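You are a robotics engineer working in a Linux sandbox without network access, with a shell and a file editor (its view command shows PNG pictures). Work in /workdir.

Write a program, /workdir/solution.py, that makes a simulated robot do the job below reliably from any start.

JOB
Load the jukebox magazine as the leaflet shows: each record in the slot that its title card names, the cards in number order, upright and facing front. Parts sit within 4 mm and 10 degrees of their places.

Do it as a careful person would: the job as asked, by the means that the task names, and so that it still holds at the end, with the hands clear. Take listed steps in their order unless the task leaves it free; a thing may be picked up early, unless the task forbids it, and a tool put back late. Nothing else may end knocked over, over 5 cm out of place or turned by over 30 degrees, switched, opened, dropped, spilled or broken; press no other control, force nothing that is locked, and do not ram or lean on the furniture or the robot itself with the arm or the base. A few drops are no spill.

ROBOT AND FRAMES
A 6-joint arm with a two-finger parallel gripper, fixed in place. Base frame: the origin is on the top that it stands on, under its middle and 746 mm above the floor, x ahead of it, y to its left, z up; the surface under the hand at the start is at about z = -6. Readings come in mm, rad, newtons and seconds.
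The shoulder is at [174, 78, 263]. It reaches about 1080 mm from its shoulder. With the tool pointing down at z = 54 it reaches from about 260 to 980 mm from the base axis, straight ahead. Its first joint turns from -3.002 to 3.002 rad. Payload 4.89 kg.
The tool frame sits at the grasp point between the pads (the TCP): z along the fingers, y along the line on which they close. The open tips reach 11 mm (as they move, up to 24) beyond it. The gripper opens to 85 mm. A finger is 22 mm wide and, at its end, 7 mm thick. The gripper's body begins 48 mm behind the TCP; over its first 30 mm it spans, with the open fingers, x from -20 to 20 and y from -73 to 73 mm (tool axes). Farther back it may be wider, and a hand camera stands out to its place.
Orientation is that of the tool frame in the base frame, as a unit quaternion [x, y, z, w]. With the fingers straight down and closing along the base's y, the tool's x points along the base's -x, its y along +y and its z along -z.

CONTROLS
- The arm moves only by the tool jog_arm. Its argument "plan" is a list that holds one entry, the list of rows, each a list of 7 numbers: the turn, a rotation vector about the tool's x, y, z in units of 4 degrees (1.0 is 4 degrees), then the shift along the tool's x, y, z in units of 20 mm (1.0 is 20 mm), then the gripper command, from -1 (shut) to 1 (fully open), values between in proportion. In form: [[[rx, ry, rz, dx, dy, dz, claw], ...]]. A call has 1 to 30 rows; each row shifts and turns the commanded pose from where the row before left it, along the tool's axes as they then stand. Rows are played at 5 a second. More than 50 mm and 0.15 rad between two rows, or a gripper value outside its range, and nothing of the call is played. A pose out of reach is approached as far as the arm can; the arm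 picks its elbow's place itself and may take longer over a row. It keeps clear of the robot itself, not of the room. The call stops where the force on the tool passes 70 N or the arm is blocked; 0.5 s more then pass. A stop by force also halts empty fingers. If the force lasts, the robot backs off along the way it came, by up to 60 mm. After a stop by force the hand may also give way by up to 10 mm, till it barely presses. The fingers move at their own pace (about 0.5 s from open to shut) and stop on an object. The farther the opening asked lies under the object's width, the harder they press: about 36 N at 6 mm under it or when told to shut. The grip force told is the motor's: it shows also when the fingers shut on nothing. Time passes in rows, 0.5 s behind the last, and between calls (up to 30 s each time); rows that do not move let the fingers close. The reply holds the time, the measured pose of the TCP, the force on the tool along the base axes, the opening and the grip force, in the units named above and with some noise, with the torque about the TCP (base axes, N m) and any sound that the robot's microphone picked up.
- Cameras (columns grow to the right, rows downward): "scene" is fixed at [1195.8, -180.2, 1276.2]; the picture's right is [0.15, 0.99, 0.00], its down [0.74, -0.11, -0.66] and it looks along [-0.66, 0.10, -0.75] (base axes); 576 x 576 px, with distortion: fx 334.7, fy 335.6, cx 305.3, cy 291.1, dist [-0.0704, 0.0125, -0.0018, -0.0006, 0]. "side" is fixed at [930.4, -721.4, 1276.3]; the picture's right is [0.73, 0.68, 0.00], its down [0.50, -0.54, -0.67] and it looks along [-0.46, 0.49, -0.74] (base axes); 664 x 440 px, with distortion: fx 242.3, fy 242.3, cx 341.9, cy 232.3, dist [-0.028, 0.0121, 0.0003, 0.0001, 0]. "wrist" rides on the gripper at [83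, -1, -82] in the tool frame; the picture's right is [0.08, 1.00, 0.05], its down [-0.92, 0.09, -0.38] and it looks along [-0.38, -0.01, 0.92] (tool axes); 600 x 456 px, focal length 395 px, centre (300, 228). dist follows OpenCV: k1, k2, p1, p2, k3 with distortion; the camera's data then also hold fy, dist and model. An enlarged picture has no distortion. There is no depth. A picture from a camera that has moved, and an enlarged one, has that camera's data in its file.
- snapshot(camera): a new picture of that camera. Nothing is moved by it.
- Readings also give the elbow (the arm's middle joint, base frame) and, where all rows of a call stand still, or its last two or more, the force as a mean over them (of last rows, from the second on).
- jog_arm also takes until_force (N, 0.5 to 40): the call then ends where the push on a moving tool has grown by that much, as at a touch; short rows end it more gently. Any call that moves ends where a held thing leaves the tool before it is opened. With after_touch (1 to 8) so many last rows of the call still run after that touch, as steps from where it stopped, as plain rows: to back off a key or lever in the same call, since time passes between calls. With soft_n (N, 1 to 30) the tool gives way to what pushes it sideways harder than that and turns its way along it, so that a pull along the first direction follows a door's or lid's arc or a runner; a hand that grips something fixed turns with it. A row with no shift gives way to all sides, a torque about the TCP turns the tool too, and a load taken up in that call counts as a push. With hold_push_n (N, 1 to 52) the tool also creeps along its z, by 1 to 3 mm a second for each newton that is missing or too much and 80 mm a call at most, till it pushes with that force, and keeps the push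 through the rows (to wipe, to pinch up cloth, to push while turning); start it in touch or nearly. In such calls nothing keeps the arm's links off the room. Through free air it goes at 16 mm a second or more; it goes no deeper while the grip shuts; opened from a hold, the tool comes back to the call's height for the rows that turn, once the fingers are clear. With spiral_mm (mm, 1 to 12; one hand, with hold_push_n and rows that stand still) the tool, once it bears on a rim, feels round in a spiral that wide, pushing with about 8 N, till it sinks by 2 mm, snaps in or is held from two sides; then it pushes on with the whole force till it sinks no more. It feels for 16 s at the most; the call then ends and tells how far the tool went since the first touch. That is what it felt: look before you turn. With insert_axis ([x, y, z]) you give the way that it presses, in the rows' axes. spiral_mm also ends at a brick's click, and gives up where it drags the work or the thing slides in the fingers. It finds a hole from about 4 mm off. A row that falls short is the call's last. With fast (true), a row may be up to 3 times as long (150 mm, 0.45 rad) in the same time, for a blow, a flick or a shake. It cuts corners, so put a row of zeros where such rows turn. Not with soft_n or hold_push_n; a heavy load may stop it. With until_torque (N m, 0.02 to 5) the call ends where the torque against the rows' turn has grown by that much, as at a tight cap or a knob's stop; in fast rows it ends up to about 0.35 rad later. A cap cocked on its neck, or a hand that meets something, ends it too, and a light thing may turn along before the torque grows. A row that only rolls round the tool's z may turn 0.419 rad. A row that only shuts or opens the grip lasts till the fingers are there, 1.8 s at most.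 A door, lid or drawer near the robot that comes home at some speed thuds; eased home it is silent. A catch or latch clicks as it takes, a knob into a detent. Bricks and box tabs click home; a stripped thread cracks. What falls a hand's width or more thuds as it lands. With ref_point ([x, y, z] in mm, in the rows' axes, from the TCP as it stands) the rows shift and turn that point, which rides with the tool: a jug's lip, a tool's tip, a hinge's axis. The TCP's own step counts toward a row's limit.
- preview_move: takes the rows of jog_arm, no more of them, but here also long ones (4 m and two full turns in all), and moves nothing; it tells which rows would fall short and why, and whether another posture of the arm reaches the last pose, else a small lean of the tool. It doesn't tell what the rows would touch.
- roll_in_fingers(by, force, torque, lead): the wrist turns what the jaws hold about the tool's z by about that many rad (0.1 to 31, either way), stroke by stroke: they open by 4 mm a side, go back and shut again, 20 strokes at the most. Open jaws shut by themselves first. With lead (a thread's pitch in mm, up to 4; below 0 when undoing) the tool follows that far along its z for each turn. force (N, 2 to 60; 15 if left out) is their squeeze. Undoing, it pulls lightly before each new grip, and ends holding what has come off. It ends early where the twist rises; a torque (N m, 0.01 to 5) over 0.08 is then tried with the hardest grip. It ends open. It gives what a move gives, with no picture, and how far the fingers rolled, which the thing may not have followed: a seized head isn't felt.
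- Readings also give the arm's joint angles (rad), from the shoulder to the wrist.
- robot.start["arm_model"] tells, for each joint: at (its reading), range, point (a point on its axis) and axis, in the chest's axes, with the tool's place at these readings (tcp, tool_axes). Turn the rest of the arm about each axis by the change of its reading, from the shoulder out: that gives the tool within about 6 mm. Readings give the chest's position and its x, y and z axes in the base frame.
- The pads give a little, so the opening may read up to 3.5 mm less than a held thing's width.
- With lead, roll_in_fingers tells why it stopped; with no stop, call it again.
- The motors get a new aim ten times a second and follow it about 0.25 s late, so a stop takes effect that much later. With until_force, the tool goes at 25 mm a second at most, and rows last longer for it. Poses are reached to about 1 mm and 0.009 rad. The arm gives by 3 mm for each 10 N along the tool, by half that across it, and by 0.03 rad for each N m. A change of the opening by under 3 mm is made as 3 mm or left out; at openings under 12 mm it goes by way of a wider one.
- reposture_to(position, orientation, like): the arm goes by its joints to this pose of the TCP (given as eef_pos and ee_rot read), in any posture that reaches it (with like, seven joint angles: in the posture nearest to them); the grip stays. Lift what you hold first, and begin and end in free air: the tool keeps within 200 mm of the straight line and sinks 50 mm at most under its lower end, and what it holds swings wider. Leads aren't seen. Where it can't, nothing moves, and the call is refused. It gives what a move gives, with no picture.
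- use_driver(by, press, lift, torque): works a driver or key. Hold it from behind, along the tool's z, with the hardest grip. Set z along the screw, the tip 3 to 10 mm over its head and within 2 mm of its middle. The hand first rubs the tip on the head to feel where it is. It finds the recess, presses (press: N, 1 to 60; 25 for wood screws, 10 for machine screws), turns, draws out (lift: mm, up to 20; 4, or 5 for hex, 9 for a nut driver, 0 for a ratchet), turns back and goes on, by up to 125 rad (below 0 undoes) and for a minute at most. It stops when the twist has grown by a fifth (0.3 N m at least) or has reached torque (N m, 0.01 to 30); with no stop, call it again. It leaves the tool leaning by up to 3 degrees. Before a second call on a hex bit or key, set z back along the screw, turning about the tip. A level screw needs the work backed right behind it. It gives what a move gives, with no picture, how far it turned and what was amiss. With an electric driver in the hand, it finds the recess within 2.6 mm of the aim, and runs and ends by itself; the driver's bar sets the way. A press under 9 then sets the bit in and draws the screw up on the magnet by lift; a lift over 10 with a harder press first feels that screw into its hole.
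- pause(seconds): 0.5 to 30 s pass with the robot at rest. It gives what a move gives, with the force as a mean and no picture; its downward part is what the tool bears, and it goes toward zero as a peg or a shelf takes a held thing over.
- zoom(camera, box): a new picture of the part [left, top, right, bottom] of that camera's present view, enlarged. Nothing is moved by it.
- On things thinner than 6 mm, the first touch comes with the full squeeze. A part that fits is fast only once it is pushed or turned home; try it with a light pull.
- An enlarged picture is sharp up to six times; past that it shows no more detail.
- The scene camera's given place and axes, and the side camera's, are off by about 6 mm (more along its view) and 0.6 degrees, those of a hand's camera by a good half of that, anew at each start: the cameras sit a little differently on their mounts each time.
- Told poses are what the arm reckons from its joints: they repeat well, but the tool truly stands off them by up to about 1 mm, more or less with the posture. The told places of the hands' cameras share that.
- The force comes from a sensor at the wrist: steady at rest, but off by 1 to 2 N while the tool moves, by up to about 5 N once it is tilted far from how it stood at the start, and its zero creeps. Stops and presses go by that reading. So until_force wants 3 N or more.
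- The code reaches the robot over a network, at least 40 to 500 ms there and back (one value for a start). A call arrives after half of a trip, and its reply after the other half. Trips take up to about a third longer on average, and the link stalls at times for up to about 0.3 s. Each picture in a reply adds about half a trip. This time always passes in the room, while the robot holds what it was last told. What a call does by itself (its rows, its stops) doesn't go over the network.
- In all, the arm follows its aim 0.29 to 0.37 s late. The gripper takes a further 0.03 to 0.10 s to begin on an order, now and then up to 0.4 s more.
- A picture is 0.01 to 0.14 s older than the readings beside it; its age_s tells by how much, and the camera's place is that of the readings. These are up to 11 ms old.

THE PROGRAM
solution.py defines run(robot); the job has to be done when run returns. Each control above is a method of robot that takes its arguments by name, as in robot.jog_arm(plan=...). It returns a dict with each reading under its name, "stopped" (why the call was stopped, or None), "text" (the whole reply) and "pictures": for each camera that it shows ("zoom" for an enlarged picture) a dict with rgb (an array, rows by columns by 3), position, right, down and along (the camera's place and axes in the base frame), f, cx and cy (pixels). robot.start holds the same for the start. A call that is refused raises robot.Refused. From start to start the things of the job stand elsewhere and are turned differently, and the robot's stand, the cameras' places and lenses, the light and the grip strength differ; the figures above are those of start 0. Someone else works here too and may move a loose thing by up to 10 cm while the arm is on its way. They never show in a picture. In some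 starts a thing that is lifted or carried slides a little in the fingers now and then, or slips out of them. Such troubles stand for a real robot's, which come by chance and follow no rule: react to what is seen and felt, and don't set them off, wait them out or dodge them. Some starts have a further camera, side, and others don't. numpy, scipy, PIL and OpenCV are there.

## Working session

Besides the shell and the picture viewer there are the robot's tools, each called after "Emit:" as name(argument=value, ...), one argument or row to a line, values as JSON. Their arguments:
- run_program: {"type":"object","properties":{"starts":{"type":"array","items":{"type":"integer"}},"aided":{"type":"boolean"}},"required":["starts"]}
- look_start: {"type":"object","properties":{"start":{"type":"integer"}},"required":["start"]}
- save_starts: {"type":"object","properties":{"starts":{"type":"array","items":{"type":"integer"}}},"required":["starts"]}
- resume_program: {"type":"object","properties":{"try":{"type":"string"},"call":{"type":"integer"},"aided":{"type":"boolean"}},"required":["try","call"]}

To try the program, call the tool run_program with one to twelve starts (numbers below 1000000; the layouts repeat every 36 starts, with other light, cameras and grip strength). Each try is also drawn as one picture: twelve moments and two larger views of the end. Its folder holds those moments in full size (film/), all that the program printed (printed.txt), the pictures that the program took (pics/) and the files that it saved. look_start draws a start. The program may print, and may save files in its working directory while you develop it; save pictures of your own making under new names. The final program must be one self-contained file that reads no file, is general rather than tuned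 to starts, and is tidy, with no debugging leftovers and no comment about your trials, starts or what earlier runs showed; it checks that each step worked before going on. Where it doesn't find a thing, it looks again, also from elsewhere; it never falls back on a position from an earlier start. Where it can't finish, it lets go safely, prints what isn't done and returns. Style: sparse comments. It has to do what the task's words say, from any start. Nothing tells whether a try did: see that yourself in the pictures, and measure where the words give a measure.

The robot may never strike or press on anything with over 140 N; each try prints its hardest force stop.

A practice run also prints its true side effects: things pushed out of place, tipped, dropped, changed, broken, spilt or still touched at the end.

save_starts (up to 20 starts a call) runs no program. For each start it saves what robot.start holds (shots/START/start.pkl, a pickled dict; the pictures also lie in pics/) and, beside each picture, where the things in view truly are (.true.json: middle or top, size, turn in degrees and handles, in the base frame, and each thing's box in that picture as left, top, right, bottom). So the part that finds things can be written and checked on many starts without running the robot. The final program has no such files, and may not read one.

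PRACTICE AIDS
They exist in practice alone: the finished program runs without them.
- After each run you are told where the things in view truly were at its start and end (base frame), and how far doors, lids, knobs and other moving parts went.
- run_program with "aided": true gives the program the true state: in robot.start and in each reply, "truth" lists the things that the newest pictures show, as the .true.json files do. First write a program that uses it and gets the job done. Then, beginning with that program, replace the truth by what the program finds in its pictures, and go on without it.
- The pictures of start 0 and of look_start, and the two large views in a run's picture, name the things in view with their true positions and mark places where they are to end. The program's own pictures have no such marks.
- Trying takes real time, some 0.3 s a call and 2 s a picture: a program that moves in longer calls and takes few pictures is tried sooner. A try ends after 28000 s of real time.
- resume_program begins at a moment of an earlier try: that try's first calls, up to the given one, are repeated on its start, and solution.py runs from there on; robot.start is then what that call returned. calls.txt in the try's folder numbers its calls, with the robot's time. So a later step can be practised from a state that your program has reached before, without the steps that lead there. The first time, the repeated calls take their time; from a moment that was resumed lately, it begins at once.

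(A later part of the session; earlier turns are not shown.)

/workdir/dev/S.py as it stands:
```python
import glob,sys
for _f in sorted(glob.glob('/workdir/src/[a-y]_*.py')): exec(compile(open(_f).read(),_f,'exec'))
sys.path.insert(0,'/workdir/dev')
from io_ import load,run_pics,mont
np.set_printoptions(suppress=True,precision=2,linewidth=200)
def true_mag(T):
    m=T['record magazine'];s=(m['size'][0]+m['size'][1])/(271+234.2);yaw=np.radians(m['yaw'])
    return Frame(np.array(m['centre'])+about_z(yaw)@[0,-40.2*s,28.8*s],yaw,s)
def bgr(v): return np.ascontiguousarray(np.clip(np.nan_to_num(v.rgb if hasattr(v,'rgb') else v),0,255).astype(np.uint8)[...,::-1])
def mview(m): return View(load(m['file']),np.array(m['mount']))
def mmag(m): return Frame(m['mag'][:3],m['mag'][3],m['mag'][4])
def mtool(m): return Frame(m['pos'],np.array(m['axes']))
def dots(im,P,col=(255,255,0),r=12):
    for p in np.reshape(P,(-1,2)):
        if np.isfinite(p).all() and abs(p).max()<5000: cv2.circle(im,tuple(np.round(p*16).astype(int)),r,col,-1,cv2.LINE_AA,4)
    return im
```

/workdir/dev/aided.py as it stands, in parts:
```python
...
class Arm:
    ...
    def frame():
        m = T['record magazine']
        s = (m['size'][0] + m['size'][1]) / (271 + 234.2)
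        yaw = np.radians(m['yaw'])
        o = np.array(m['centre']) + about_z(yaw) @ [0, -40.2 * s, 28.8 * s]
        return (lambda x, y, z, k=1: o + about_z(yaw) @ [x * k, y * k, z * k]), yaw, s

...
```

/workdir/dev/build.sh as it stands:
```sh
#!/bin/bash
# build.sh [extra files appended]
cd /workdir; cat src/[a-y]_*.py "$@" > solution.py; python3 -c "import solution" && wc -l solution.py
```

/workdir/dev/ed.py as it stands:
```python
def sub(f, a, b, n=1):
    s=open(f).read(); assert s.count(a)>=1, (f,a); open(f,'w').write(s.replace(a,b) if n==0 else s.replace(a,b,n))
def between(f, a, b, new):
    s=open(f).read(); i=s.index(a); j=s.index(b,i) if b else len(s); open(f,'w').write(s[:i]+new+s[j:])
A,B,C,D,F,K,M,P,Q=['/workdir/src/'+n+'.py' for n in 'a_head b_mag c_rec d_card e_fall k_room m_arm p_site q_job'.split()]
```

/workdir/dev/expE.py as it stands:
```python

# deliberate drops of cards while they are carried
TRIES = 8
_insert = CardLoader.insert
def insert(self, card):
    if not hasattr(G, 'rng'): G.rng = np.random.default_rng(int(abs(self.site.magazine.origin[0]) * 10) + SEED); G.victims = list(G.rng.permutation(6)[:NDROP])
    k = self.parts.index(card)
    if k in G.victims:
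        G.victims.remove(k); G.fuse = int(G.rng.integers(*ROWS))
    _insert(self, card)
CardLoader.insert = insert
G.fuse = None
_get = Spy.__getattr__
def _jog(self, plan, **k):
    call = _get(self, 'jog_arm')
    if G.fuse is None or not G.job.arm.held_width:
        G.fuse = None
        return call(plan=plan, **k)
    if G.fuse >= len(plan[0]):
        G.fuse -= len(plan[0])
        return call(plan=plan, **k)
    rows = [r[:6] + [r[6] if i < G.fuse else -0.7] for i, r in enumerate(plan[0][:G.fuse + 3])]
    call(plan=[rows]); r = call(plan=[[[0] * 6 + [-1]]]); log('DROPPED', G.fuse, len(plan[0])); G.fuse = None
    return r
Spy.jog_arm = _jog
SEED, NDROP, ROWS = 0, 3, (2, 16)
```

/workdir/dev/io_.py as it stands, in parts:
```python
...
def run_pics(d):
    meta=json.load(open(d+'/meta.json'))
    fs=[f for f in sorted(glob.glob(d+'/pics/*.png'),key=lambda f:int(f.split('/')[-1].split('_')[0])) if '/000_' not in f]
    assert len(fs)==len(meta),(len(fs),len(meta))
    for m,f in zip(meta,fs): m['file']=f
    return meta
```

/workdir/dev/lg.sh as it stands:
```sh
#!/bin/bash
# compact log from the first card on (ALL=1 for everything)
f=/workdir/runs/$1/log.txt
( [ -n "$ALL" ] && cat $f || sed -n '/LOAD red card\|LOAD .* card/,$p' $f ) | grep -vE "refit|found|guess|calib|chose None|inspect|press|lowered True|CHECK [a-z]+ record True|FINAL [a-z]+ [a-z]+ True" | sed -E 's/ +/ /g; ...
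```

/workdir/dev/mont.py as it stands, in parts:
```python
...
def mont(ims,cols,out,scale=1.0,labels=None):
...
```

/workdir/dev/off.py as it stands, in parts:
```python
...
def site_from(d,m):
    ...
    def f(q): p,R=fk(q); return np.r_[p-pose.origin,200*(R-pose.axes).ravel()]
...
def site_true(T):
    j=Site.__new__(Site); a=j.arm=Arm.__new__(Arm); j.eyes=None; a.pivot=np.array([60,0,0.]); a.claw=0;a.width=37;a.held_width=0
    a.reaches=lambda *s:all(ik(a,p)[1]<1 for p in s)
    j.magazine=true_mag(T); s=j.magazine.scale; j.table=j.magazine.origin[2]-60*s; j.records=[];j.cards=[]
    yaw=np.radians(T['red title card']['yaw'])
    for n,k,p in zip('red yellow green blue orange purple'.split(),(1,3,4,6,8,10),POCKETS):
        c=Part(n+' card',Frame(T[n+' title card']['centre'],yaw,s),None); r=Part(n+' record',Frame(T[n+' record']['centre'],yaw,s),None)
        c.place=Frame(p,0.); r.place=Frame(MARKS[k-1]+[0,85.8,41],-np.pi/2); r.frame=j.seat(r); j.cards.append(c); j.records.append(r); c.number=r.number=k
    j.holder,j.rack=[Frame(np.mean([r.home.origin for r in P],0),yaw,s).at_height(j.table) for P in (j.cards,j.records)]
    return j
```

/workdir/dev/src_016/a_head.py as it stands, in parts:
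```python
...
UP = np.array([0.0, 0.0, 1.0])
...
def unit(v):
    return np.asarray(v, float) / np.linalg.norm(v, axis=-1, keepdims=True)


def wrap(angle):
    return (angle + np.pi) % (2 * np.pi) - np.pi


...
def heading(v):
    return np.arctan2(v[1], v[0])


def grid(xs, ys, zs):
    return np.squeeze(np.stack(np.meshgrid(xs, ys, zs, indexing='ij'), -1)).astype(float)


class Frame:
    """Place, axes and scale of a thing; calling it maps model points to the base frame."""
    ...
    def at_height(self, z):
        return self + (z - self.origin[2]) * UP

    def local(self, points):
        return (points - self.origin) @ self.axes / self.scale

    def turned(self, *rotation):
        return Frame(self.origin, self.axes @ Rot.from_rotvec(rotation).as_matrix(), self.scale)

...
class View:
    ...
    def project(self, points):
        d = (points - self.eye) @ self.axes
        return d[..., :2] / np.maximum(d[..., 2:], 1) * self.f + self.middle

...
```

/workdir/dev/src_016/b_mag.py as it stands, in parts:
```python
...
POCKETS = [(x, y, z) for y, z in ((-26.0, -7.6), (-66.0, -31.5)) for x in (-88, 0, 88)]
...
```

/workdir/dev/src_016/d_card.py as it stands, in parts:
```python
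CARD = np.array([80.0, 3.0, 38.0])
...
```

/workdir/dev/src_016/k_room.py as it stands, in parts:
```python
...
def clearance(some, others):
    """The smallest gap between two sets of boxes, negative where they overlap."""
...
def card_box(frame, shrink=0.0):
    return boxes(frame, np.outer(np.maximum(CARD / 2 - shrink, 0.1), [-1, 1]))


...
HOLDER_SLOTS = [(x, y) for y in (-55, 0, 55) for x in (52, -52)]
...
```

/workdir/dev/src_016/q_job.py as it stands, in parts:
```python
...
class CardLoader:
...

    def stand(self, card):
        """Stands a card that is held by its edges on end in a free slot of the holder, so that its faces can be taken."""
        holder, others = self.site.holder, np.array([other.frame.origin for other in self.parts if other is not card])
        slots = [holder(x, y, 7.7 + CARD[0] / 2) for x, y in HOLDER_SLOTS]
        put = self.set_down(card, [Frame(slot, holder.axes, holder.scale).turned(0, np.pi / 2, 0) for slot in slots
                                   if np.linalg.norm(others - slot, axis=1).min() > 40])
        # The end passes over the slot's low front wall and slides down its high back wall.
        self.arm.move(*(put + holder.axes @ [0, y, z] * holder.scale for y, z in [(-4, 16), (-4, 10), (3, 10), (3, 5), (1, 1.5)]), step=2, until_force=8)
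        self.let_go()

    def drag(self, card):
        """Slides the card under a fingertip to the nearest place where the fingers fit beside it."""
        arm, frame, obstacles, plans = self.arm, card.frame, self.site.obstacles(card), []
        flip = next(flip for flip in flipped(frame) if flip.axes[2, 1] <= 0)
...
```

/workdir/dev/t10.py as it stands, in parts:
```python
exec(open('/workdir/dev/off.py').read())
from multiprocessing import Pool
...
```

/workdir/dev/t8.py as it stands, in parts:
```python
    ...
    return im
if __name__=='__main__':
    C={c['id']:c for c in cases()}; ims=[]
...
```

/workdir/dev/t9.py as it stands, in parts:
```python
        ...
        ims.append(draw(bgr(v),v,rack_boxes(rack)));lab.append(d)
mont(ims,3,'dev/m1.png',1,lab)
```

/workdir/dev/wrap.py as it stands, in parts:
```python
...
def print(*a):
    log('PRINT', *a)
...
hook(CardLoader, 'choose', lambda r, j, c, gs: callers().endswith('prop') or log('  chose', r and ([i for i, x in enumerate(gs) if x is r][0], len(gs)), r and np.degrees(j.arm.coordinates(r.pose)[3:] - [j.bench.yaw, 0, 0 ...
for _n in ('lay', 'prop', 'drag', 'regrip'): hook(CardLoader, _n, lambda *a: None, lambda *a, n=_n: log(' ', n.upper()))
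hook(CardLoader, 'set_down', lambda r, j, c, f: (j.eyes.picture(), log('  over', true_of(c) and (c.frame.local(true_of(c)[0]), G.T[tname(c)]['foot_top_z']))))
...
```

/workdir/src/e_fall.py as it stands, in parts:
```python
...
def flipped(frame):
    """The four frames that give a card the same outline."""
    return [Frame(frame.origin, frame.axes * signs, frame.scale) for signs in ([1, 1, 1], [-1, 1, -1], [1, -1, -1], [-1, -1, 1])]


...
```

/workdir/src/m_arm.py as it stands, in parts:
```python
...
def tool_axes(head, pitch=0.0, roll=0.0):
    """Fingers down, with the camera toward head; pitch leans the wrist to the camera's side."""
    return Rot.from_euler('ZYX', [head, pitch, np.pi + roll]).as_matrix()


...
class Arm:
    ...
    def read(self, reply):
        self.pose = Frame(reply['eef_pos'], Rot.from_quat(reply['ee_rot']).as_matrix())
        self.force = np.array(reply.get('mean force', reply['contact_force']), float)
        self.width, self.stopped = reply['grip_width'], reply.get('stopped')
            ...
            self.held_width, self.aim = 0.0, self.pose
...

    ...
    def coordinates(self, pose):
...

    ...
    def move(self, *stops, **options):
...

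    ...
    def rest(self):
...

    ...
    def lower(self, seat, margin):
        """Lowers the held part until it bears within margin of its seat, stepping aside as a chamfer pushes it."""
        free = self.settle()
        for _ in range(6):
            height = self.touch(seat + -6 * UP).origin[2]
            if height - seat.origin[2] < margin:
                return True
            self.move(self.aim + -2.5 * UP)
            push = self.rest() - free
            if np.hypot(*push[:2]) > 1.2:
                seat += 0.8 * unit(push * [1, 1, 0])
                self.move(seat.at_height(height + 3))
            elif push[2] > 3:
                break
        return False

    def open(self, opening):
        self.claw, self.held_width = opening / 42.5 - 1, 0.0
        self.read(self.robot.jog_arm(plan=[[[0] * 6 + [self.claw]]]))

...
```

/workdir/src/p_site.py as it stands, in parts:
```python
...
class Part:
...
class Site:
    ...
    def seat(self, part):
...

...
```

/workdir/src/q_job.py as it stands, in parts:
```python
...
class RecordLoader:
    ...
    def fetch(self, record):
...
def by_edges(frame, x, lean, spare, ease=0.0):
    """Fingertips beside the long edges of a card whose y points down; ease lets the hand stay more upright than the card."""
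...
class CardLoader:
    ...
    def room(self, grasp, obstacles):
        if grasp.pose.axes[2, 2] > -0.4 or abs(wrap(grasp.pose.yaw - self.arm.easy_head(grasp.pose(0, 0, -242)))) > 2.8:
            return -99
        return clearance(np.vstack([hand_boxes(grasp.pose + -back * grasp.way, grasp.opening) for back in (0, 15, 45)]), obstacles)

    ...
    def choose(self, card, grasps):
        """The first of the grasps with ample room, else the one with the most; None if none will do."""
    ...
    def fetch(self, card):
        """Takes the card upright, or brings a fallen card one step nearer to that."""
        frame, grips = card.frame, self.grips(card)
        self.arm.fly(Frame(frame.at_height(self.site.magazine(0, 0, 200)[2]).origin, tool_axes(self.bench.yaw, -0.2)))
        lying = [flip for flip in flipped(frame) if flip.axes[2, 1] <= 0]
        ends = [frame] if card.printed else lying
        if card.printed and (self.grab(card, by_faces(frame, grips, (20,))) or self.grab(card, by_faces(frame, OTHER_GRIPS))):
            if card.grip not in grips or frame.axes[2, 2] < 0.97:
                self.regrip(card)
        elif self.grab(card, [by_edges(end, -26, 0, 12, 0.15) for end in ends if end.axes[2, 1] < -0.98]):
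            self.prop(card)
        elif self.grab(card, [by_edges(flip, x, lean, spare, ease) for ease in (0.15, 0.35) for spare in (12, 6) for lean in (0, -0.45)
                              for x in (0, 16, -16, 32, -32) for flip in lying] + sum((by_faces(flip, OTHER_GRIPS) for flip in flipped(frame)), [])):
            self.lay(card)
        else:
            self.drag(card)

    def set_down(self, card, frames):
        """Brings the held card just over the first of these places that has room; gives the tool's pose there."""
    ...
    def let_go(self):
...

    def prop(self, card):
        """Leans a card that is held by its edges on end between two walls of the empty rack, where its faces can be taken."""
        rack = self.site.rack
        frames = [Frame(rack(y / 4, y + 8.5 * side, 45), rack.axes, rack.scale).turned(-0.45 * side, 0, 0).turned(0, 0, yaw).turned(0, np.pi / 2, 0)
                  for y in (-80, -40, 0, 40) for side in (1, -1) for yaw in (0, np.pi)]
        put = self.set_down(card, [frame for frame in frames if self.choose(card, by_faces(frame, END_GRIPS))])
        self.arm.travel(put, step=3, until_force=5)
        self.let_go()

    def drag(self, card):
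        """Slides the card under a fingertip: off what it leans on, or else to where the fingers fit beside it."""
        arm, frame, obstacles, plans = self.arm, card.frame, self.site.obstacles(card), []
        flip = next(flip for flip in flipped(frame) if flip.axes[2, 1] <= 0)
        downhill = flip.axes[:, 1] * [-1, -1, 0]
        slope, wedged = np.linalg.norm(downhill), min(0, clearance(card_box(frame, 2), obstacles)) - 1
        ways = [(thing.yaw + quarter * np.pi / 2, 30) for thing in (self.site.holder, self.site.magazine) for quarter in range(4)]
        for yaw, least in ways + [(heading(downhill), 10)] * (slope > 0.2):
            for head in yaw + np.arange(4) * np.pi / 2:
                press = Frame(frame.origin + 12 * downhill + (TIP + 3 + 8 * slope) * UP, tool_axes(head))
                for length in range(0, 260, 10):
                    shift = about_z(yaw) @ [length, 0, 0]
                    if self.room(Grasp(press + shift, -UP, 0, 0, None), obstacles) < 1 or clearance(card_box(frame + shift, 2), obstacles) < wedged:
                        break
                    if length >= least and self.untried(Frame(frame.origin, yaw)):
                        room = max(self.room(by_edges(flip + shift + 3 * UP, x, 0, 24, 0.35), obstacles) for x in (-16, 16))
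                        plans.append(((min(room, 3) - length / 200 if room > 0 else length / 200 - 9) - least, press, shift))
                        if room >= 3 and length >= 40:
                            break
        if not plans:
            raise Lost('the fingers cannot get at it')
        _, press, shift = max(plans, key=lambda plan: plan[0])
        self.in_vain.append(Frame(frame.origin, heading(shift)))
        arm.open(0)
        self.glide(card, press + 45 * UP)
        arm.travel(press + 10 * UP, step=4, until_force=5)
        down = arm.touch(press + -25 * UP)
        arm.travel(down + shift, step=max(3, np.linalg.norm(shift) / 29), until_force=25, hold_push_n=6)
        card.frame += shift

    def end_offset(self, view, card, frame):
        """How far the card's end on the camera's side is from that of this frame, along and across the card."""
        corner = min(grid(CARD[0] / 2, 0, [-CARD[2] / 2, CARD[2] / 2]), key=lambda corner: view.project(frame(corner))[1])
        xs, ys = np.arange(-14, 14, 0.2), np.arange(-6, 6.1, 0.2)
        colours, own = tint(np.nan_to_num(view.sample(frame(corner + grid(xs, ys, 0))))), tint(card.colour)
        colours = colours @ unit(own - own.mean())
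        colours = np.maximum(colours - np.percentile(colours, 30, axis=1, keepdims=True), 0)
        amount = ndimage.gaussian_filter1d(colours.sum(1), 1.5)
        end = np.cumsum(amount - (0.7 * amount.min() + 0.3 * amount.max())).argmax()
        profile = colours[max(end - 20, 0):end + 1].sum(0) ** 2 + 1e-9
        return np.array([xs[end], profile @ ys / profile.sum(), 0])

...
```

```bash
cd /workdir && for s in 0 1 3 5 6 12; do echo "== $s"; dev/lg.sh 017_start$s 140 | grep -vE "PROP|no room to set|, 64\)|over|took [34][0-9]\.|H \[-?[0-9]\.?[0-9]? -1[89][0-9]|chose \([01], [12]\)|NOTE OOR|held|LOAD|slipped|FINAL|took 3\.|CHECK .* True" | head -24; done
```

```text
== 0
320 DROPPED 11 18
346 LOCATED red card printed H [-123.3 -249.6 1.5] up [0 -10 -0.] err [0.3 -0.1 1.4] at [207.7 -209.4 -59 ] tilt 90 yaw 2
549 DROPPED 8 17
577 LOCATED yellow card printed H [-21.8 -268.7 1.5] up [0 -10 -0.] err [-0.5 0.5 1.4] at [309.7 -209.3 -59 ] tilt 90 yaw -32
783 DROPPED 3 15
845 LOCATED green card H [-62 -22.4 11.1] up [-0 9.5 3.2] err [-0.2 0.1 -0.3] at [224.2 23.9 -47.7] tilt 106 yaw 16
848 DRAG
848 CRASH Traceback (most recent call last):
 File "solution.py", line 1409, in run
 try: _run(Spy(robot))
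 ~~~~^^^^^^^^^^^^
 File "solution.py", line 1291, in run
 load(loader, part)
 ~~~~^^^^^^^^^^^^^^
 File "solution.py", line 1356, in inner
 r = f(*a, **k)
 File "solution.py", line 1265, in load
 loader.fetch(part)
 ~~~~~~~~~~~~^^^^^^
 File "solution.py", line 1132, in fetch
 self.drag(card)
 ~~~~~~~~~^^^^^^
 File "solution.py", line 1356, in inner
 r = f(*a, **k)
== 1
344 DROPPED 4 16
371 LOCATED yellow card printed H [85 -163.8 1.5] up [0 -10 -0.] err [0.1 -0.4 -0.7] at [363.6 -144.6 -58.2] tilt 90 yaw -34
582 chose (0, 4) [0.3 -5.6 -0.1] 20 [13.3 -0.1 16 ]
621 chose (0, 3) [-0 -0 -0.6] 20 [-13.3 0 16 ]
635 DROPPED 11 18
661 LOCATED orange card H [-89.2 -165.7 1.5] up [-0 10 -0.] err [-0.2 -0.1 -0.7] at [189.2 -150.7 -58.2] tilt 90 yaw -16
889 DROPPED 9 13
917 LOCATED purple card H [-182.8 -164.3 1.5] up [-0 10 -0.] err [-0.2 -0.5 -0.7] at [95.9 -151.8 -58.2] tilt 90 yaw -38
1103 PRINT Not done: the yellow card is not in its place
1103 PRINT Not done: the orange card is not in its place
1103 PRINT Not done: the purple card is not in its place
== 3
311 DROPPED 3 18
338 LOCATED red card printed H [-55.6 54.9 21.1] up [0.4 -9.9 1 ] err [-0.6 -1.5 -0.5] at [201.4 84.4 -38.5] tilt 81 yaw 23
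581 DROPPED 13 15
610 LOCATED green card printed H [-252.2 -177.4 1.4] up [0 -10 -0.] err [-1.2 -1.9 -0.6] at [29.8 -164.9 -58 ] tilt 90 yaw -36
800 chose (0, 26) [0.2 -5.6 0 ] 20 [13.3 -0.1 16 ]
846 chose (0, 26) [0.3 0.1 -0.1] 20 [-13.3 0 16 ]
859 DROPPED 3 19
887 LOCATED orange card printed H [46.6 14.6 17.4] up [-0.1 -8.4 -5.4] err [0.3 -1.5 -0.4] at [306.3 55.4 -42.2] tilt 122 yaw 6
890 DRAG
890 CRASH Traceback (most recent call last):
 File "solution.py", line 1409, in run
 try: _run(Spy(robot))
 ~~~~^^^^^^^^^^^^
 File "solution.py", line 1291, in run
 load(loader, part)
 ~~~~^^^^^^^^^^^^^^
 File "solution.py", line 1356, in inner
 r = f(*a, **k)
 File "solution.py", line 1265, in load
 loader.fetch(part)
 ~~~~~~~~~~~~^^^^^^
 File "solution.py", line 1132, in fetch
 self.drag(card)
 ~~~~~~~~~^^^^^^
== 5
332 DROPPED 10 17
361 LOCATED red card printed H [-52.4 -247 1.5] up [0 -10 -0.] err [-0.2 0.2 -0.5] at [231.5 -245.4 -58 ] tilt 90 yaw -7
583 DROPPED 11 16
610 LOCATED yellow card H [-176 -188.7 1.5] up [-0 10 -0.] err [-0.2 0.1 -0.5] at [107.6 -187.7 -58 ] tilt 90 yaw 166
860 lowered False [0 -0.5 10 ] inhand [13 0.1 24.4] tilt 0
862 REGRIP
878 PRINT green card: it had shifted in the fingers
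903 PRINT green card: nothing was felt where something should be
942 chose (0, 4) [0.2 -5.8 -0.4] 20 [13.3 -0.1 16 ]
957 DROPPED 6 20
986 LOCATED blue card H [8.7 -108.9 5.7] up [0.8 9.9 0.6] err [0.5 -0.5 0.6] at [292.9 -107.7 -54.9] tilt 90 yaw 21
1109 LOCATED blue card H [-3.2 -173 8.1] up [-0 10 0.7] err [0.1 -0.2 -0.1] at [280.7 -171.7 -51.8] tilt 90 yaw -165
1113 DRAG
1113 CRASH Traceback (most recent call last):
 File "solution.py", line 1409, in run
 try: _run(Spy(robot))
 ~~~~^^^^^^^^^^^^
 File "solution.py", line 1291, in run
 load(loader, part)
 ~~~~^^^^^^^^^^^^^^
 File "solution.py", line 1356, in inner
 r = f(*a, **k)
 File "solution.py", line 1265, in load
 loader.fetch(part)
== 6
408 DROPPED 0 7
436 LOCATED green card printed H [-224.2 -117 1.4] up [0 -10 -0.] err [0 -0.3 -0.8] at [38.7 -108.3 -57.8] tilt 90 yaw 1
439 chose (27, 576) [181.2 0 -0 ] 46 None
448 PRINT green card: it is no longer where it was
483 LOCATED green card printed H [-139 -129 1.4] up [0 -10 -0.] err [-0.2 0.5 -0.8] at [122.8 -120.1 -57.8] tilt 90 yaw -7
618 chose (0, 5) [0.2 -5.7 0.1] 20 [13.3 -0.1 16 ]
634 DROPPED 13 20
662 LOCATED blue card H [-218.1 -172.9 1.4] up [0 10 -0.] err [0 -0 -0.8] at [44.4 -163.8 -57.8] tilt 90 yaw 18
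875 chose (0, 4) [0.2 0.1 -0.1] 20 [-13.3 0 16 ]
915 chose (0, 4) [-0 5.6 -0 ] 20 [-13.3 0.1 16 ]
930 DROPPED 8 13
958 LOCATED purple card printed H [-190 -138.2 1.4] up [0 -10 -0.] err [0.2 -0.5 -0.8] at [73 -129.4 -57.8] tilt 90 yaw -20
1191 CHECK green card False sup 0.52 [182.1 -164.3 -23.2] [-90 0.1 -0.1] true [153.2 -154.2 -50.2] tilt 90 yaw -180
1238 chose (2, 576) [-0.4 3.9 -8.8] 52 None
1243 PRINT green card: it is no longer where it was
1297 CHECK blue card False sup 0.45 [366.9 -122.8 1.6] [90 -0.1 -0.2] true [340 -114.6 -23.4] tilt 90 yaw -1
1345 chose (42, 556) [179.7 -29.8 0.1] 51 None
1354 PRINT blue card: it is no longer where it was
1417 CHECK purple card False sup 0.44 [182.4 -122.4 21.3] [-87.8 22.5 22 ] true [174.9 -114.9 -20.6] tilt 90 yaw -1
1442 DRAG
1442 CRASH Traceback (most recent call last):
 File "solution.py", line 1409, in run
 try: _run(Spy(robot))
 ~~~~^^^^^^^^^^^^
== 12
363 DROPPED 11 16
413 LOCATED yellow card H [-158.4 -194.7 1.4] up [0 10 -0.] err [0.4 -1.3 0.4] at [98.4 -193.3 -58.1] tilt 90 yaw -128
677 chose (0, 26) [0.2 -5.7 -0.1] 20 [13.3 -0.1 16 ]
693 DROPPED 14 20
723 LOCATED blue card printed H [-91.1 -118.9 1.4] up [0 -10 0.] err [-0.1 -0.5 0.4] at [163.9 -117.6 -58.1] tilt 90 yaw -169
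736 PRINT blue card: it is no longer where it was
772 LOCATED blue card printed H [-21.5 -117.9 1.4] up [0 -10 0.] err [0.1 -1.2 0.4] at [233.9 -115.8 -58.1] tilt 90 yaw -163
776 chose (0, 576) [196.5 -0 0 ] 53 None
794 LAY
899 DRAG
899 CRASH Traceback (most recent call last):
 File "solution.py", line 1409, in run
 try: _run(Spy(robot))
 ~~~~^^^^^^^^^^^^
 File "solution.py", line 1291, in run
 load(loader, part)
 ~~~~^^^^^^^^^^^^^^
 File "solution.py", line 1356, in inner
 r = f(*a, **k)
 File "solution.py", line 1265, in load
 loader.fetch(part)
 ~~~~~~~~~~~~^^^^^^
 File "solution.py", line 1132, in fetch
 self.drag(card)
```

```bash
cd /workdir && grep -A1 -E "Error" runs/017_start0/log.txt | head -3; awk '$1>800 && $1<945' runs/017_start5/log.txt | cut -c1-170; for s in 1 3 5 6 12; do grep -E "held|CHECK .* card" runs/017_start$s/log.txt | sed -E 's/ +/ /g' | cut -c1-120 | head -6; done
```

```text
TypeError: can't multiply sequence by non-int of type 'numpy.bool'

 810.6   took 37.2 37.1 [-1.6 -1.2  3.5] inhand [24.9 -0.1 17.3] tilt 90
 810.6   PROP
 810.6   chose None None None None
 810.6 PRINT yellow card: there is no room to set it down
 810.6   chose (32, 64) [0.4 0.2 0.4] 49 None
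 825.2   over (array([-0.5,  0.7,  0. ]), [27.0, 34.0])
 832.0 LOAD green card
 834.2   chose (0, 2) [-0.1  5.7 -0.5] 20 [-13.3   0.1  16. ]
 844.4   took 3.2 3.0 [-0.6 -0.2  0.2] inhand [13.  -0.4 25.4] tilt 0
 849.4   refit load 9 [-1.4 -0.3] 0.02
 853.2   refit load 5 [-1.3 -0. ] -0.01
 853.2   held [-2.6 -1.2] true [-0.7  0.2  0.9] 0
 860.8   press [ 0.  -0.5 10. ] [1.2 0.3 4.3]
 860.8   lowered False [ 0.  -0.5 10. ] inhand [13.   0.1 24.4] tilt 0
 862.6   REGRIP
 875.4   held [-6. -1.] true [-1.   1.1  6.6] 0
 878.3   took 3.2 3.0 [-0.9 -0.5 -0.8] inhand [16.6 -0.2 19. ] tilt 0
 878.3 PRINT green card: it had shifted in the fingers
 883.1   refit load 9 [1.4 0.2] 0.02
 886.6   refit load 5 [-1.  -0.4] 0.02
 886.6   held [ 0.6 -1.2] true [ 4.7 -0.   5.8] 0
 894.9   press [-0.5  0.4  5.2] [-2.2 -0.2  3.9]
 899.9   press [-0.6  0.6  5.2] [-1.4 -1.4  4.9]
 903.8 PRINT green card: nothing was felt where something should be
 907.5   refit load 9 [1.  0.6] 0.02
 911.1   refit load 5 [-1.1 -0.4] 0.02
 911.1   held [ 0.6 -1. ] true [4.8 0.4 6.4] 1
 919.5   press [-1.3 -0.1  4.3] [-3.9  0.   5.1]
 924.5   press [-1.3  0.2  2.9] [-4.4  0.1  1.1]
 928.5   lowered True [-1.6 -0.4 -5.4] inhand [17.2 -0.  18.5] tilt 0
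 939.7   refit load 10 [1.9 0.8] -0.02
 939.7 CHECK green card True sup 0.98 [-0.1 -0.1 -0. ] [-2.7 -0.3 -0.2] true [0.3 0.4 0.8] tilt 1 yaw -0
 939.7 LOAD blue card
 942.9   chose (0, 4) [ 0.2 -5.8 -0.4] 20 [13.3 -0.1 16. ]
 312.6 held [-0.4 0.2] true [0.4 0.1 0. ] 0
 328.9 CHECK red card True sup 0.92 [-1.2 1.2 -0.1] [-5.6 -0.3 -0.1] true [-0.5 1.1 0.2] tilt 5 yaw -0
 562.4 held [-1.2 0.1] true [0.4 0.2 1.2] 0
 579.1 CHECK green card True sup 0.98 [-0.1 1.3 -0.1] [-5.5 -0.2 -0.3] true [0.2 1.3 0.2] tilt 5 yaw -1
 600.5 held [-1.2 0.1] true [-0.1 -0.1 0.9] 0
 618.4 CHECK blue card True sup 0.91 [-1.3 1.1 -0.1] [-5.7 -0.1 -0. ] true [-0.9 1.6 0.2] tilt 5 yaw -1
 545.9 held [-0.4 -0.5] true [ 1.6 -0. 0.2] 0
 563.2 CHECK yellow card True sup 0.96 [-0.9 1.6 -0.1] [-5.9 -0.1 -0.2] true [0. 1.9 0.7] tilt 5 yaw 1
 820.1 held [-1.2 -0.5] true [ 0.1 -0.5 0.4] 0
 843.2 CHECK blue card True sup 0.95 [ 0.2 1.2 -0.1] [-5.7 -0.1 -0.2] true [1.3 0.7 0.4] tilt 5 yaw 1
 853.2 held [-2.6 -1.2] true [-0.7 0.2 0.9] 0
 875.4 held [-6. -1.] true [-1. 1.1 6.6] 0
 886.6 held [ 0.6 -1.2] true [ 4.7 -0. 5.8] 0
 911.1 held [ 0.6 -1. ] true [4.8 0.4 6.4] 1
 939.7 CHECK green card True sup 0.98 [-0.1 -0.1 -0. ] [-2.7 -0.3 -0.2] true [0.3 0.4 0.8] tilt 1 yaw -0
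 330.8 held [-1.2 -0.1] true [-0.9 -0.6 -0.7] 0
 347.8 CHECK red card True sup 0.93 [-0.5 1.4 -0.1] [-5.8 -0.4 -0.3] true [0.7 1.4 0.2] tilt 5 yaw 0
 369.7 held [-0.4 0. ] true [ 0.3 0.2 -0.4] 0
 387.2 CHECK yellow card True sup 0.96 [-1.1 1. -0.1] [-3.3 -0.3 -0.4] true [-0.8 1.3 0.2] tilt 3 yaw 0
 893.5 held [-0. 0.4] true [0.4 0.6 0.5] 0
 912.8 CHECK orange card True sup 0.96 [ 0.2 1.1 -0.1] [-4.8 -0.3 -0.3] true [0.8 1.6 0.3] tilt 4 yaw 0
 327.9 held [-1.8 -0.2] true [-0.1 -0.1 -1.5] 0
 345.2 CHECK red card True sup 0.93 [-1.3 0.1 -0. ] [-1.6 -0.3 -0.3] true [-0.4 -0.8 0.7] tilt 1 yaw -0
 657.1 held [-1.2 -0.2] true [ 1. -0.1 -1.1] 0
 674.6 CHECK green card True sup 0.98 [-0.3 1.6 -0.1] [-5.7 -0.2 -0.3] true [-0.2 1. 0.7] tilt 5 yaw -0
```

```bash
cd /workdir && cat > dev/t11.py <<'E'
exec(open('/workdir/dev/off.py').read())
ims=[];lab=[]
for d in sys.argv[1:]:
    for m in run_pics(d):
        if 'held' in m and m['tag'].endswith('insert'):
            v=mview(m); f=Frame(m['held'][0],np.array(m['held'][1]),m['mag'][4]); c=Part('',f,np.array(m['parts'][m['part']][0]))
            o=CardLoader.end_offset(None,v,c,f); t=f.local(np.array(m['truth'][m['part'].replace('card','title card')]['centre']))
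            corner=min(grid(40,0,[-19,19]),key=lambda k:v.project(f(k))[1]); p=v.project(f(corner)).astype(int)
            k=5; x0,y0=p[0]-30,max(p[1]-25,0)
            im=cv2.resize(bgr(v)[y0:y0+90,x0:x0+60],None,fx=k,fy=k,interpolation=cv2.INTER_CUBIC)
            for z,col in ((19,(255,255,0)),(-19,(255,0,255))): dots(im,(v.project(f(grid([40,35,30],[-1.5,1.5],z)))-[x0,y0]+.5)*k,col,24)
            ims.append(im); lab.append('%s %.1f %.1f / %.1f %.1f'%(d.split('start')[1],*o[:2],*t[:2]))
mont(ims[:12],6,'dev/m1.png',1,lab[:12])
E
python3 dev/t11.py runs/017_start{5,1,3,12,6}
```

```text
(no output)
```

View /workdir/dev/m1.png

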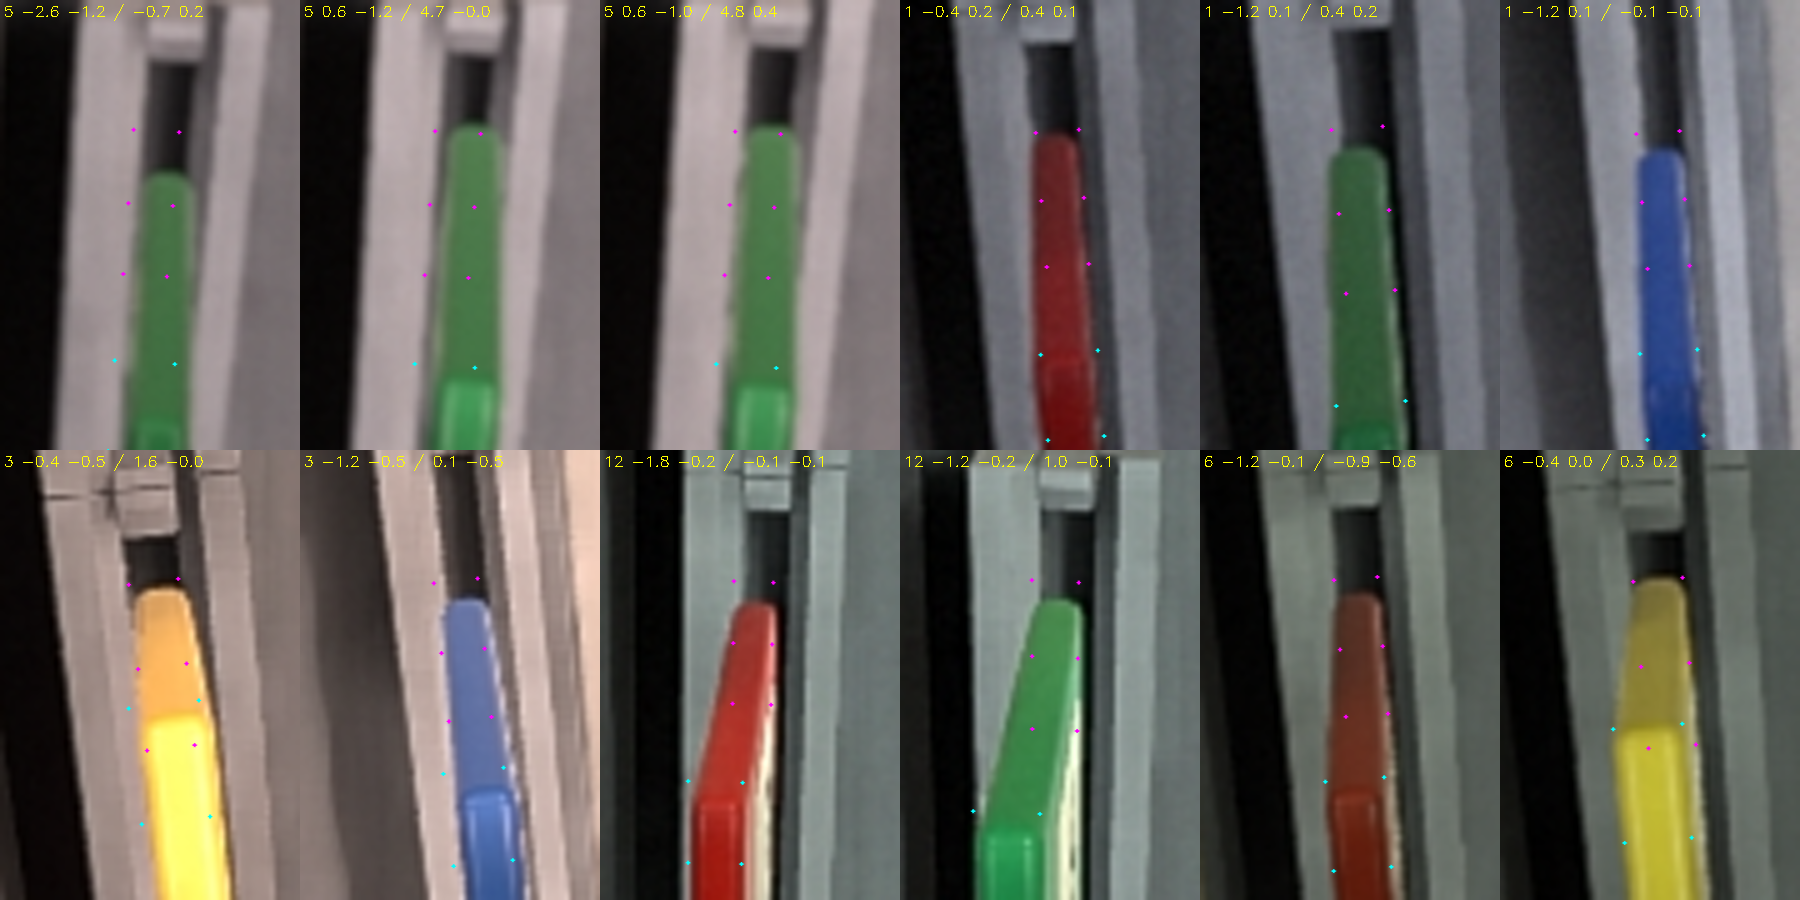

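```bash
cd /workdir && python3 - <<'E'
exec(open('dev/ed.py').read())
between(M,"        for _ in range(6):\n            height = self.touch","    def open(","""        for attempt in range(6):
            height = self.touch(seat + -8 * UP).origin[2]
            if height - seat.origin[2] < margin:
                return True
            self.move(self.aim + -2.5 * UP)
            push = self.rest() - free
            if np.hypot(*push[:2]) > 1.0:
                seat += 0.8 * unit(push * [1, 1, 0])
            elif push[2] > 3:
                seat += (-1) ** attempt * (attempt + 1) * seat.axes[:, 1]
            else:
                continue
            self.move(seat.at_height(height + 3))
        return False

""")
sub(Q,"grasp.pose.axes[2, 2] > -0.4","grasp.pose.axes[2, 2] > -0.05")
sub(Q,"grid(CARD[0] / 2, 0, [-CARD[2] / 2, CARD[2] / 2])","grid(CARD[0] / 2 - 1, 0, [-CARD[2] / 2, CARD[2] / 2])")
sub(Q,"ends = [frame] if card.printed else lying","ends = flipped(frame)[1:2] if card.printed else lying")
sub(Q,"by_edges(end, -26, 0, 12, 0.15)","by_edges(end, 26, 0, 12, 0.15)")
sub(Q,"if end.axes[2, 1] < -0.98]","if frame.origin[2] < self.site.table + 2]")
sub(Q,"self.prop(card)","self.stand(card)")
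between(Q,"    def prop(self, card):","    def drag(",'''    def stand(self, card):
        """Stands a card that is held by its edges on end in a free pocket or slot, where its faces can be taken."""
        arm, magazine, holder = self.arm, self.site.magazine, self.site.holder
        others = np.vstack([card_box(other.frame) for other in self.parts if other is not card])
        places = [(magazine, x + 12, y, z - CARD[2] / 2) for x, y, z in POCKETS[:2:-1]] + [(holder, x, y, 7.7) for x, y in HOLDER_SLOTS]
        feet = [Frame(thing(*place), thing.axes, thing.scale).turned(-0.12, 0, 0) for thing, *place in places]
        frames = [Frame(foot(0, 0, CARD[0] / 2), foot.axes, foot.scale).turned(0, np.pi / 2, 0) for foot in feet]
        put = self.set_down(card, [frame for frame in frames if clearance(card_box(frame), others) > 5])
        arm.travel(put + 1.5 * UP, step=2, until_force=4)
        self.let_go()
        arm.move(Frame(arm.aim.origin + 110 * UP, tool_axes(put.yaw, -0.4)))

''')
sub(Q,"ways + [(heading(downhill), 10)] * (slope > 0.2):","ways + ([(heading(downhill), 10)] if slope > 0.2 else []):")
sub('dev/wrap.py',"'prop', 'drag'","'stand', 'drag'")
E
cat > dev/t12.py <<'E'
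# offline: what does fetch plan for every located card of these runs
exec(open('/workdir/dev/off.py').read())
class Stop(Exception): pass
def plan(j,c):
    L=CardLoader(j); a=j.arm; out=[]; a.fly=lambda p:None; a.held_width=0; t0=time.time()
    def ang(p): return np.round(np.degrees(wrap(a.coordinates(p)[3:]-[L.bench.yaw,0,0]))).astype(int).tolist()
    def grab(card,grasps):
        g=L.choose(card,grasps)
        if g is None: return False
        out.append('grab %s %s'%(ang(g.pose),g.grip and np.round(g.grip,1).tolist())); a.pose=g.pose+(0 if g.grip else 3)*g.way; a.aim=a.pose; a.width=g.width; card.grip=g.grip; return True
    def glide(card,goal): out.append('to %s %s'%(j.magazine.local(goal.origin).round().tolist(),ang(goal)))
    def travel(p,**k):
        if 'hold_push_n' in k: out.append('drag %s'%((p.origin-a.down.origin)@j.holder.axes).round().tolist())
    def touch(p,*k): a.down=p; return p
    L.grab=grab; L.glide=glide; L.regrip=lambda c:out.append('regrip'); a.open=a.move=lambda *k:None; a.settle=lambda:0; a.travel=travel; a.touch=touch
    try: L.fetch(c)
    except Trouble as e: out.append(repr(e))
    return ' '.join(out)+' %.0fs'%(time.time()-t0)
if __name__=='__main__':
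  for d in sys.argv[1:]:
    seen=[]
    for m in run_pics(d):
        if m['tag'].endswith('locate_card/see_magazine'):
            j=site_from(d,m); j.arm.pivot=np.array([60,0,0.]); c=next(c for c in j.cards if c.name==m['part']); c.printed=c.frame.axes[2,1]<0.3
            if c.name in seen: continue
            seen.append(c.name)
            print(d[-7:],c.name[:4],j.holder.local(c.frame.origin).round(),(c.frame.axes[2]*10).round(),plan(j,c))
E
python3 dev/t12.py runs/017_start{0,1,3,5,6,12}
```

```text
_start0 red  [-123. -250.    2.] [  0. -10.  -0.] grab [170, 0, 0] None to [100.0, -77.0, 48.0] [79, -83, 0] 0s
_start0 yell [ -22. -269.    2.] [  0. -10.  -0.] grab [137, 0, 0] None to [100.0, -77.0, 48.0] [79, -83, 0] 0s
_start0 gree [-62. -22.  11.] [-0.  9.  3.] to [226.0, 20.0, 28.0] [4, 0, 0] drag [1.0, -10.0, 0.0] 2s
_start1 yell [  85. -164.    1.] [  0. -10.  -0.] grab [144, 0, 0] None to [100.0, -77.0, 47.0] [89, -83, 0] 0s
_start1 oran [ -89. -166.    1.] [-0. 10. -0.] grab [163, 0, 0] None Trouble('there is no room to set it down') 0s
_start1 purp [-183. -164.    1.] [-0. 10. -0.] grab [140, 0, 0] None Trouble('there is no room to set it down') 0s
_start3 red  [-56.  55.  21.] [  0. -10.   1.] grab [17, -2, 0] None to [289.0, -152.0, 2.0] [0, 29, -6] 2s
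_start3 gree [-252. -177.    1.] [  0. -10.  -0.] grab [138, 0, 0] None to [100.0, -75.0, 45.0] [84, -83, 0] 0s
_start3 oran [47. 15. 17.] [-0. -8. -5.] to [307.0, 60.0, 29.0] [90, 0, 0] drag [0.0, 20.0, 0.0] 3s
_start5 red  [ -52. -247.    2.] [  0. -10.  -0.] grab [172, 0, 0] None to [100.0, -77.0, 48.0] [90, -83, 0] 0s
_start5 yell [-176. -189.    2.] [-0. 10. -0.] grab [165, 0, 0] None Trouble('there is no room to set it down') 0s
_start5 blue [   9. -109.    6.] [ 1. 10.  1.] grab [-159, 4, 0] None to [265.0, -191.0, 23.0] [-180, -29, -4] 1s
_start6 gree [-224. -117.    1.] [  0. -10.  -0.] grab [-179, 0, 0] None to [246.0, -182.0, -11.0] [180, 0, 0] 0s
_start6 blue [-218. -173.    1.] [ 0. 10. -0.] grab [-162, 0, 0] None Trouble('there is no room to set it down') 0s
_start6 purp [-190. -138.    1.] [  0. -10.  -0.] grab [160, 0, 0] None to [100.0, -76.0, 46.0] [90, -83, 0] 0s
start12 yell [-158. -195.    1.] [ 0. 10. -0.] grab [51, 0, 0] None Trouble('there is no room to set it down') 0s
start12 blue [ -91. -119.    1.] [  0. -10.   0.] grab [10, 0, 0] None to [100.0, -75.0, 45.0] [89, -83, 0] 0s
```

```bash
cd /workdir && python3 - <<'E'
exec(open('dev/ed.py').read())
sub(Q,"[frame for frame in frames if clearance(card_box(frame), others) > 5]","[flip for frame in frames if clearance(card_box(frame), others) > 5 for flip in flipped(frame)]")
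E
python3 dev/t12.py runs/017_start{1,12}; sed -i 's/TRIES = 8/TRIES = 9/; s/0, 3, (2, 16)/0, 2, (2, 14)/' dev/expE.py; dev/build.sh dev/wrap.py dev/expE.py
```

```text
_start1 yell [  85. -164.    1.] [  0. -10.  -0.] grab [144, 0, 0] None to [100.0, -77.0, 47.0] [89, -83, 0] 0s
_start1 oran [ -89. -166.    1.] [-0. 10. -0.] grab [163, 0, 0] None to [100.0, -77.0, 47.0] [89, -83, 0] 0s
_start1 purp [-183. -164.    1.] [-0. 10. -0.] grab [140, 0, 0] None to [100.0, -77.0, 47.0] [89, -83, 0] 0s
start12 yell [-158. -195.    1.] [ 0. 10. -0.] grab [51, 0, 0] None to [100.0, -75.0, 45.0] [89, -83, 0] 0s
start12 blue [ -91. -119.    1.] [  0. -10.   0.] grab [10, 0, 0] None to [100.0, -75.0, 45.0] [89, -83, 0] 0s
1444 solution.py
```

Emit:
run_program(
  starts=[0,1,3,12],
  aided=true,
)

```text
start 0: the program ran to its end; ended at 2244 s after 1475 calls; force stops 0; side effects: none; picture: runs/018_start0/film.png
truly, at the start (base frame, mm): red record middle [756.0, -406.0, 93.0], turned 129.0 degrees; red title card middle [449.0, -18.0, 20.0], turned 129.0 degrees; yellow record middle [865.0, -355.0, 93.0], turned 129.0 degrees; yellow title card middle [468.0, 128.0, 20.0], turned 129.0 degrees; green record middle [683.0, -440.0, 93.0], turned 129.0 degrees; green title card middle [490.0, 15.0, 20.0], turned 129.0 degrees; blue record middle [792.0, -389.0, 93.0], turned 129.0 degrees; blue title card middle [385.0, 60.0, 20.0], turned 129.0 degrees; orange record middle [718.0, -424.0, 93.0], turned 129.0 degrees; orange title card middle [427.0, 94.0, 20.0], turned 129.0 degrees; purple record middle [828.0, -372.0, 93.0], turned 129.0 degrees; purple title card middle [532.0, 49.0, 20.0], turned 129.0 degrees; magazine leaflet middle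 [460.0, -414.0, 121.0], turned 119.0 degrees; record magazine middle [603.0, -179.0, 25.0], turned 118.0 degrees
truly, at the end (base frame, mm): red record middle [613.0, -293.0, 93.0], turned 28.0 degrees; red title card middle [701.0, -225.0, 46.0], turned 118.0 degrees; yellow record middle [592.0, -254.0, 93.0], turned 28.0 degrees; yellow title card middle [652.0, -36.0, 42.0], turned -152.0 degrees; green record middle [579.0, -229.0, 93.0], turned 28.0 degrees; green title card middle [609.0, 165.0, -5.0], turned 129.0 degrees; blue record middle [558.0, -190.0, 93.0], turned 28.0 degrees; blue title card middle [734.0, -206.0, 22.0], turned 118.0 degrees; orange record middle [536.0, -149.0, 93.0], turned 28.0 degrees; orange title card middle [696.0, -130.0, 22.0], turned 118.0 degrees; purple record middle [513.0, -105.0, 93.0], turned 28.0 degrees; purple title card middle [606.0, 171.0, -1.0], turned 129.0 degrees

start 1: the program ran to its end; ended at 2148 s after 1351 calls; force stops 0; side effects: none; picture: runs/018_start1/film.png
truly, at the start (base frame, mm): red record middle [742.0, -210.0, 98.0], turned 141.0 degrees; red title card middle [362.0, 104.0, 24.0], turned 141.0 degrees; yellow record middle [841.0, -136.0, 98.0], turned 141.0 degrees; yellow title card middle [351.0, 255.0, 24.0], turned 141.0 degrees; green record middle [675.0, -261.0, 98.0], turned 141.0 degrees; green title card middle [397.0, 147.0, 24.0], turned 141.0 degrees; blue record middle [775.0, -186.0, 98.0], turned 141.0 degrees; blue title card middle [281.0, 170.0, 24.0], turned 141.0 degrees; orange record middle [708.0, -236.0, 98.0], turned 141.0 degrees; orange title card middle [316.0, 212.0, 24.0], turned 141.0 degrees; purple record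 middle [807.0, -161.0, 98.0], turned 141.0 degrees; purple title card middle [431.0, 189.0, 24.0], turned 141.0 degrees; magazine leaflet middle [403.0, -312.0, 139.0], turned 136.0 degrees; record magazine middle [551.0, -17.0, 29.0], turned 139.0 degrees
truly, at the end (base frame, mm): red record middle [603.0, -122.0, 98.0], turned 49.0 degrees; red title card middle [660.0, -25.0, 50.0], turned 139.0 degrees; yellow record middle [566.0, -91.0, 98.0], turned 50.0 degrees; yellow title card middle [485.0, 321.0, -1.0], turned -37.0 degrees; green record middle [548.0, -75.0, 98.0], turned 49.0 degrees; green title card middle [527.0, 90.0, 50.0], turned 139.0 degrees; blue record middle [512.0, -44.0, 98.0], turned 49.0 degrees; blue title card middle [474.0, 329.0, 2.0], turned 141.0 degrees; orange record middle [475.0, -13.0, 98.0], turned 49.0 degrees; orange title card middle [619.0, 63.0, 26.0], turned 140.0 degrees; purple record middle [437.0, 20.0, 98.0], turned 49.0 degrees; purple title card middle [552.0, 120.0, 26.0], turned 140.0 degrees; record magazine middle [551.0, -17.0, 29.0], turned 139.0 degrees

start 3: the program ran to its end; ended at 6316 s after 4041 calls; force stops 0; side effects: none; picture: runs/018_start3/film.png
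truly, at the start (base frame, mm): red record middle [278.0, -755.0, 103.0], turned 85.0 degrees; red title card middle [321.0, -268.0, 23.0], turned 85.0 degrees; yellow record middle [404.0, -798.0, 103.0], turned 85.0 degrees; yellow title card middle [448.0, -167.0, 23.0], turned 85.0 degrees; green record middle [194.0, -727.0, 103.0], turned 85.0 degrees; green title card middle [380.0, -273.0, 23.0], turned 85.0 degrees; blue record middle [320.0, -769.0, 103.0], turned 85.0 degrees; blue title card middle [330.0, -157.0, 23.0], turned 85.0 degrees; orange record middle [362.0, -784.0, 103.0], turned -95.0 degrees; orange title card middle [389.0, -162.0, 23.0], turned 85.0 degrees; purple record middle [236.0, -741.0, 103.0], turned -95.0 degrees; purple title card middle [439.0, -278.0, 23.0], turned 85.0 degrees; record magazine middle [327.0, -493.0, 28.0], turned 80.0 degrees
truly, at the end (base frame, mm): red record middle [258.0, -596.0, 103.0], turned -10.0 degrees; red title card middle [588.0, -234.0, -4.0], turned 85.0 degrees; yellow record middle [267.0, -548.0, 103.0], turned -10.0 degrees; yellow title card middle [395.0, -506.0, 51.0], turned 80.0 degrees; green record middle [271.0, -525.0, 103.0], turned -10.0 degrees; green title card middle [414.0, -414.0, 51.0], turned 80.0 degrees; blue record middle [281.0, -471.0, 103.0], turned -10.0 degrees; blue title card middle [420.0, -607.0, 25.0], turned 80.0 degrees; orange record middle [289.0, -424.0, 103.0], turned 170.0 degrees; orange title card middle [544.0, -462.0, -4.0], turned -92.0 degrees; purple record middle [299.0, -370.0, 103.0], turned 170.0 degrees; purple title card middle [588.0, -236.0, -1.0], turned -95.0 degrees

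start 12: the program ran to its end; ended at 959 s after 576 calls; force stops 0; side effects: none; picture: runs/018_start12/film.png
truly, at the start (base frame, mm): red record middle [369.0, -750.0, 109.0], turned 94.0 degrees; red title card middle [337.0, -262.0, 29.0], turned 94.0 degrees; yellow record middle [281.0, -735.0, 109.0], turned -86.0 degrees; yellow title card middle [447.0, -143.0, 29.0], turned 94.0 degrees; green record middle [499.0, -773.0, 109.0], turned -86.0 degrees; green title card middle [396.0, -258.0, 29.0], turned 94.0 degrees; blue record middle [412.0, -758.0, 109.0], turned 94.0 degrees; blue title card middle [329.0, -151.0, 29.0], turned 94.0 degrees; orange record middle [324.0, -742.0, 109.0], turned 94.0 degrees; orange title card middle [388.0, -147.0, 29.0], turned 94.0 degrees; purple record middle [456.0, -766.0, 109.0], turned 94.0 degrees; purple title card middle [455.0, -254.0, 29.0], turned 94.0 degrees; record magazine middle [366.0, -477.0, 34.0], turned 93.0 degrees
truly, at the end (base frame, mm): red record middle [324.0, -596.0, 109.0], turned 3.0 degrees; red title card middle [441.0, -567.0, 57.0], turned 93.0 degrees; yellow record middle [321.0, -543.0, 109.0], turned -177.0 degrees; yellow title card middle [436.0, -474.0, 57.0], turned 93.0 degrees; green record middle [320.0, -518.0, 109.0], turned -177.0 degrees; green title card middle [432.0, -379.0, 57.0], turned 93.0 degrees; blue record middle [317.0, -465.0, 108.0], turned 3.0 degrees; blue title card middle [486.0, -565.0, 31.0], turned 93.0 degrees; orange record middle [314.0, -414.0, 109.0], turned 3.0 degrees; orange title card middle [479.0, -471.0, 31.0], turned 93.0 degrees; purple record middle [311.0, -363.0, 108.0], turned 3.0 degrees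; purple title card middle [473.0, -377.0, 31.0], turned 93.0 degrees; record magazine middle [366.0, -477.0, 34.0], turned 93.0 degrees
```

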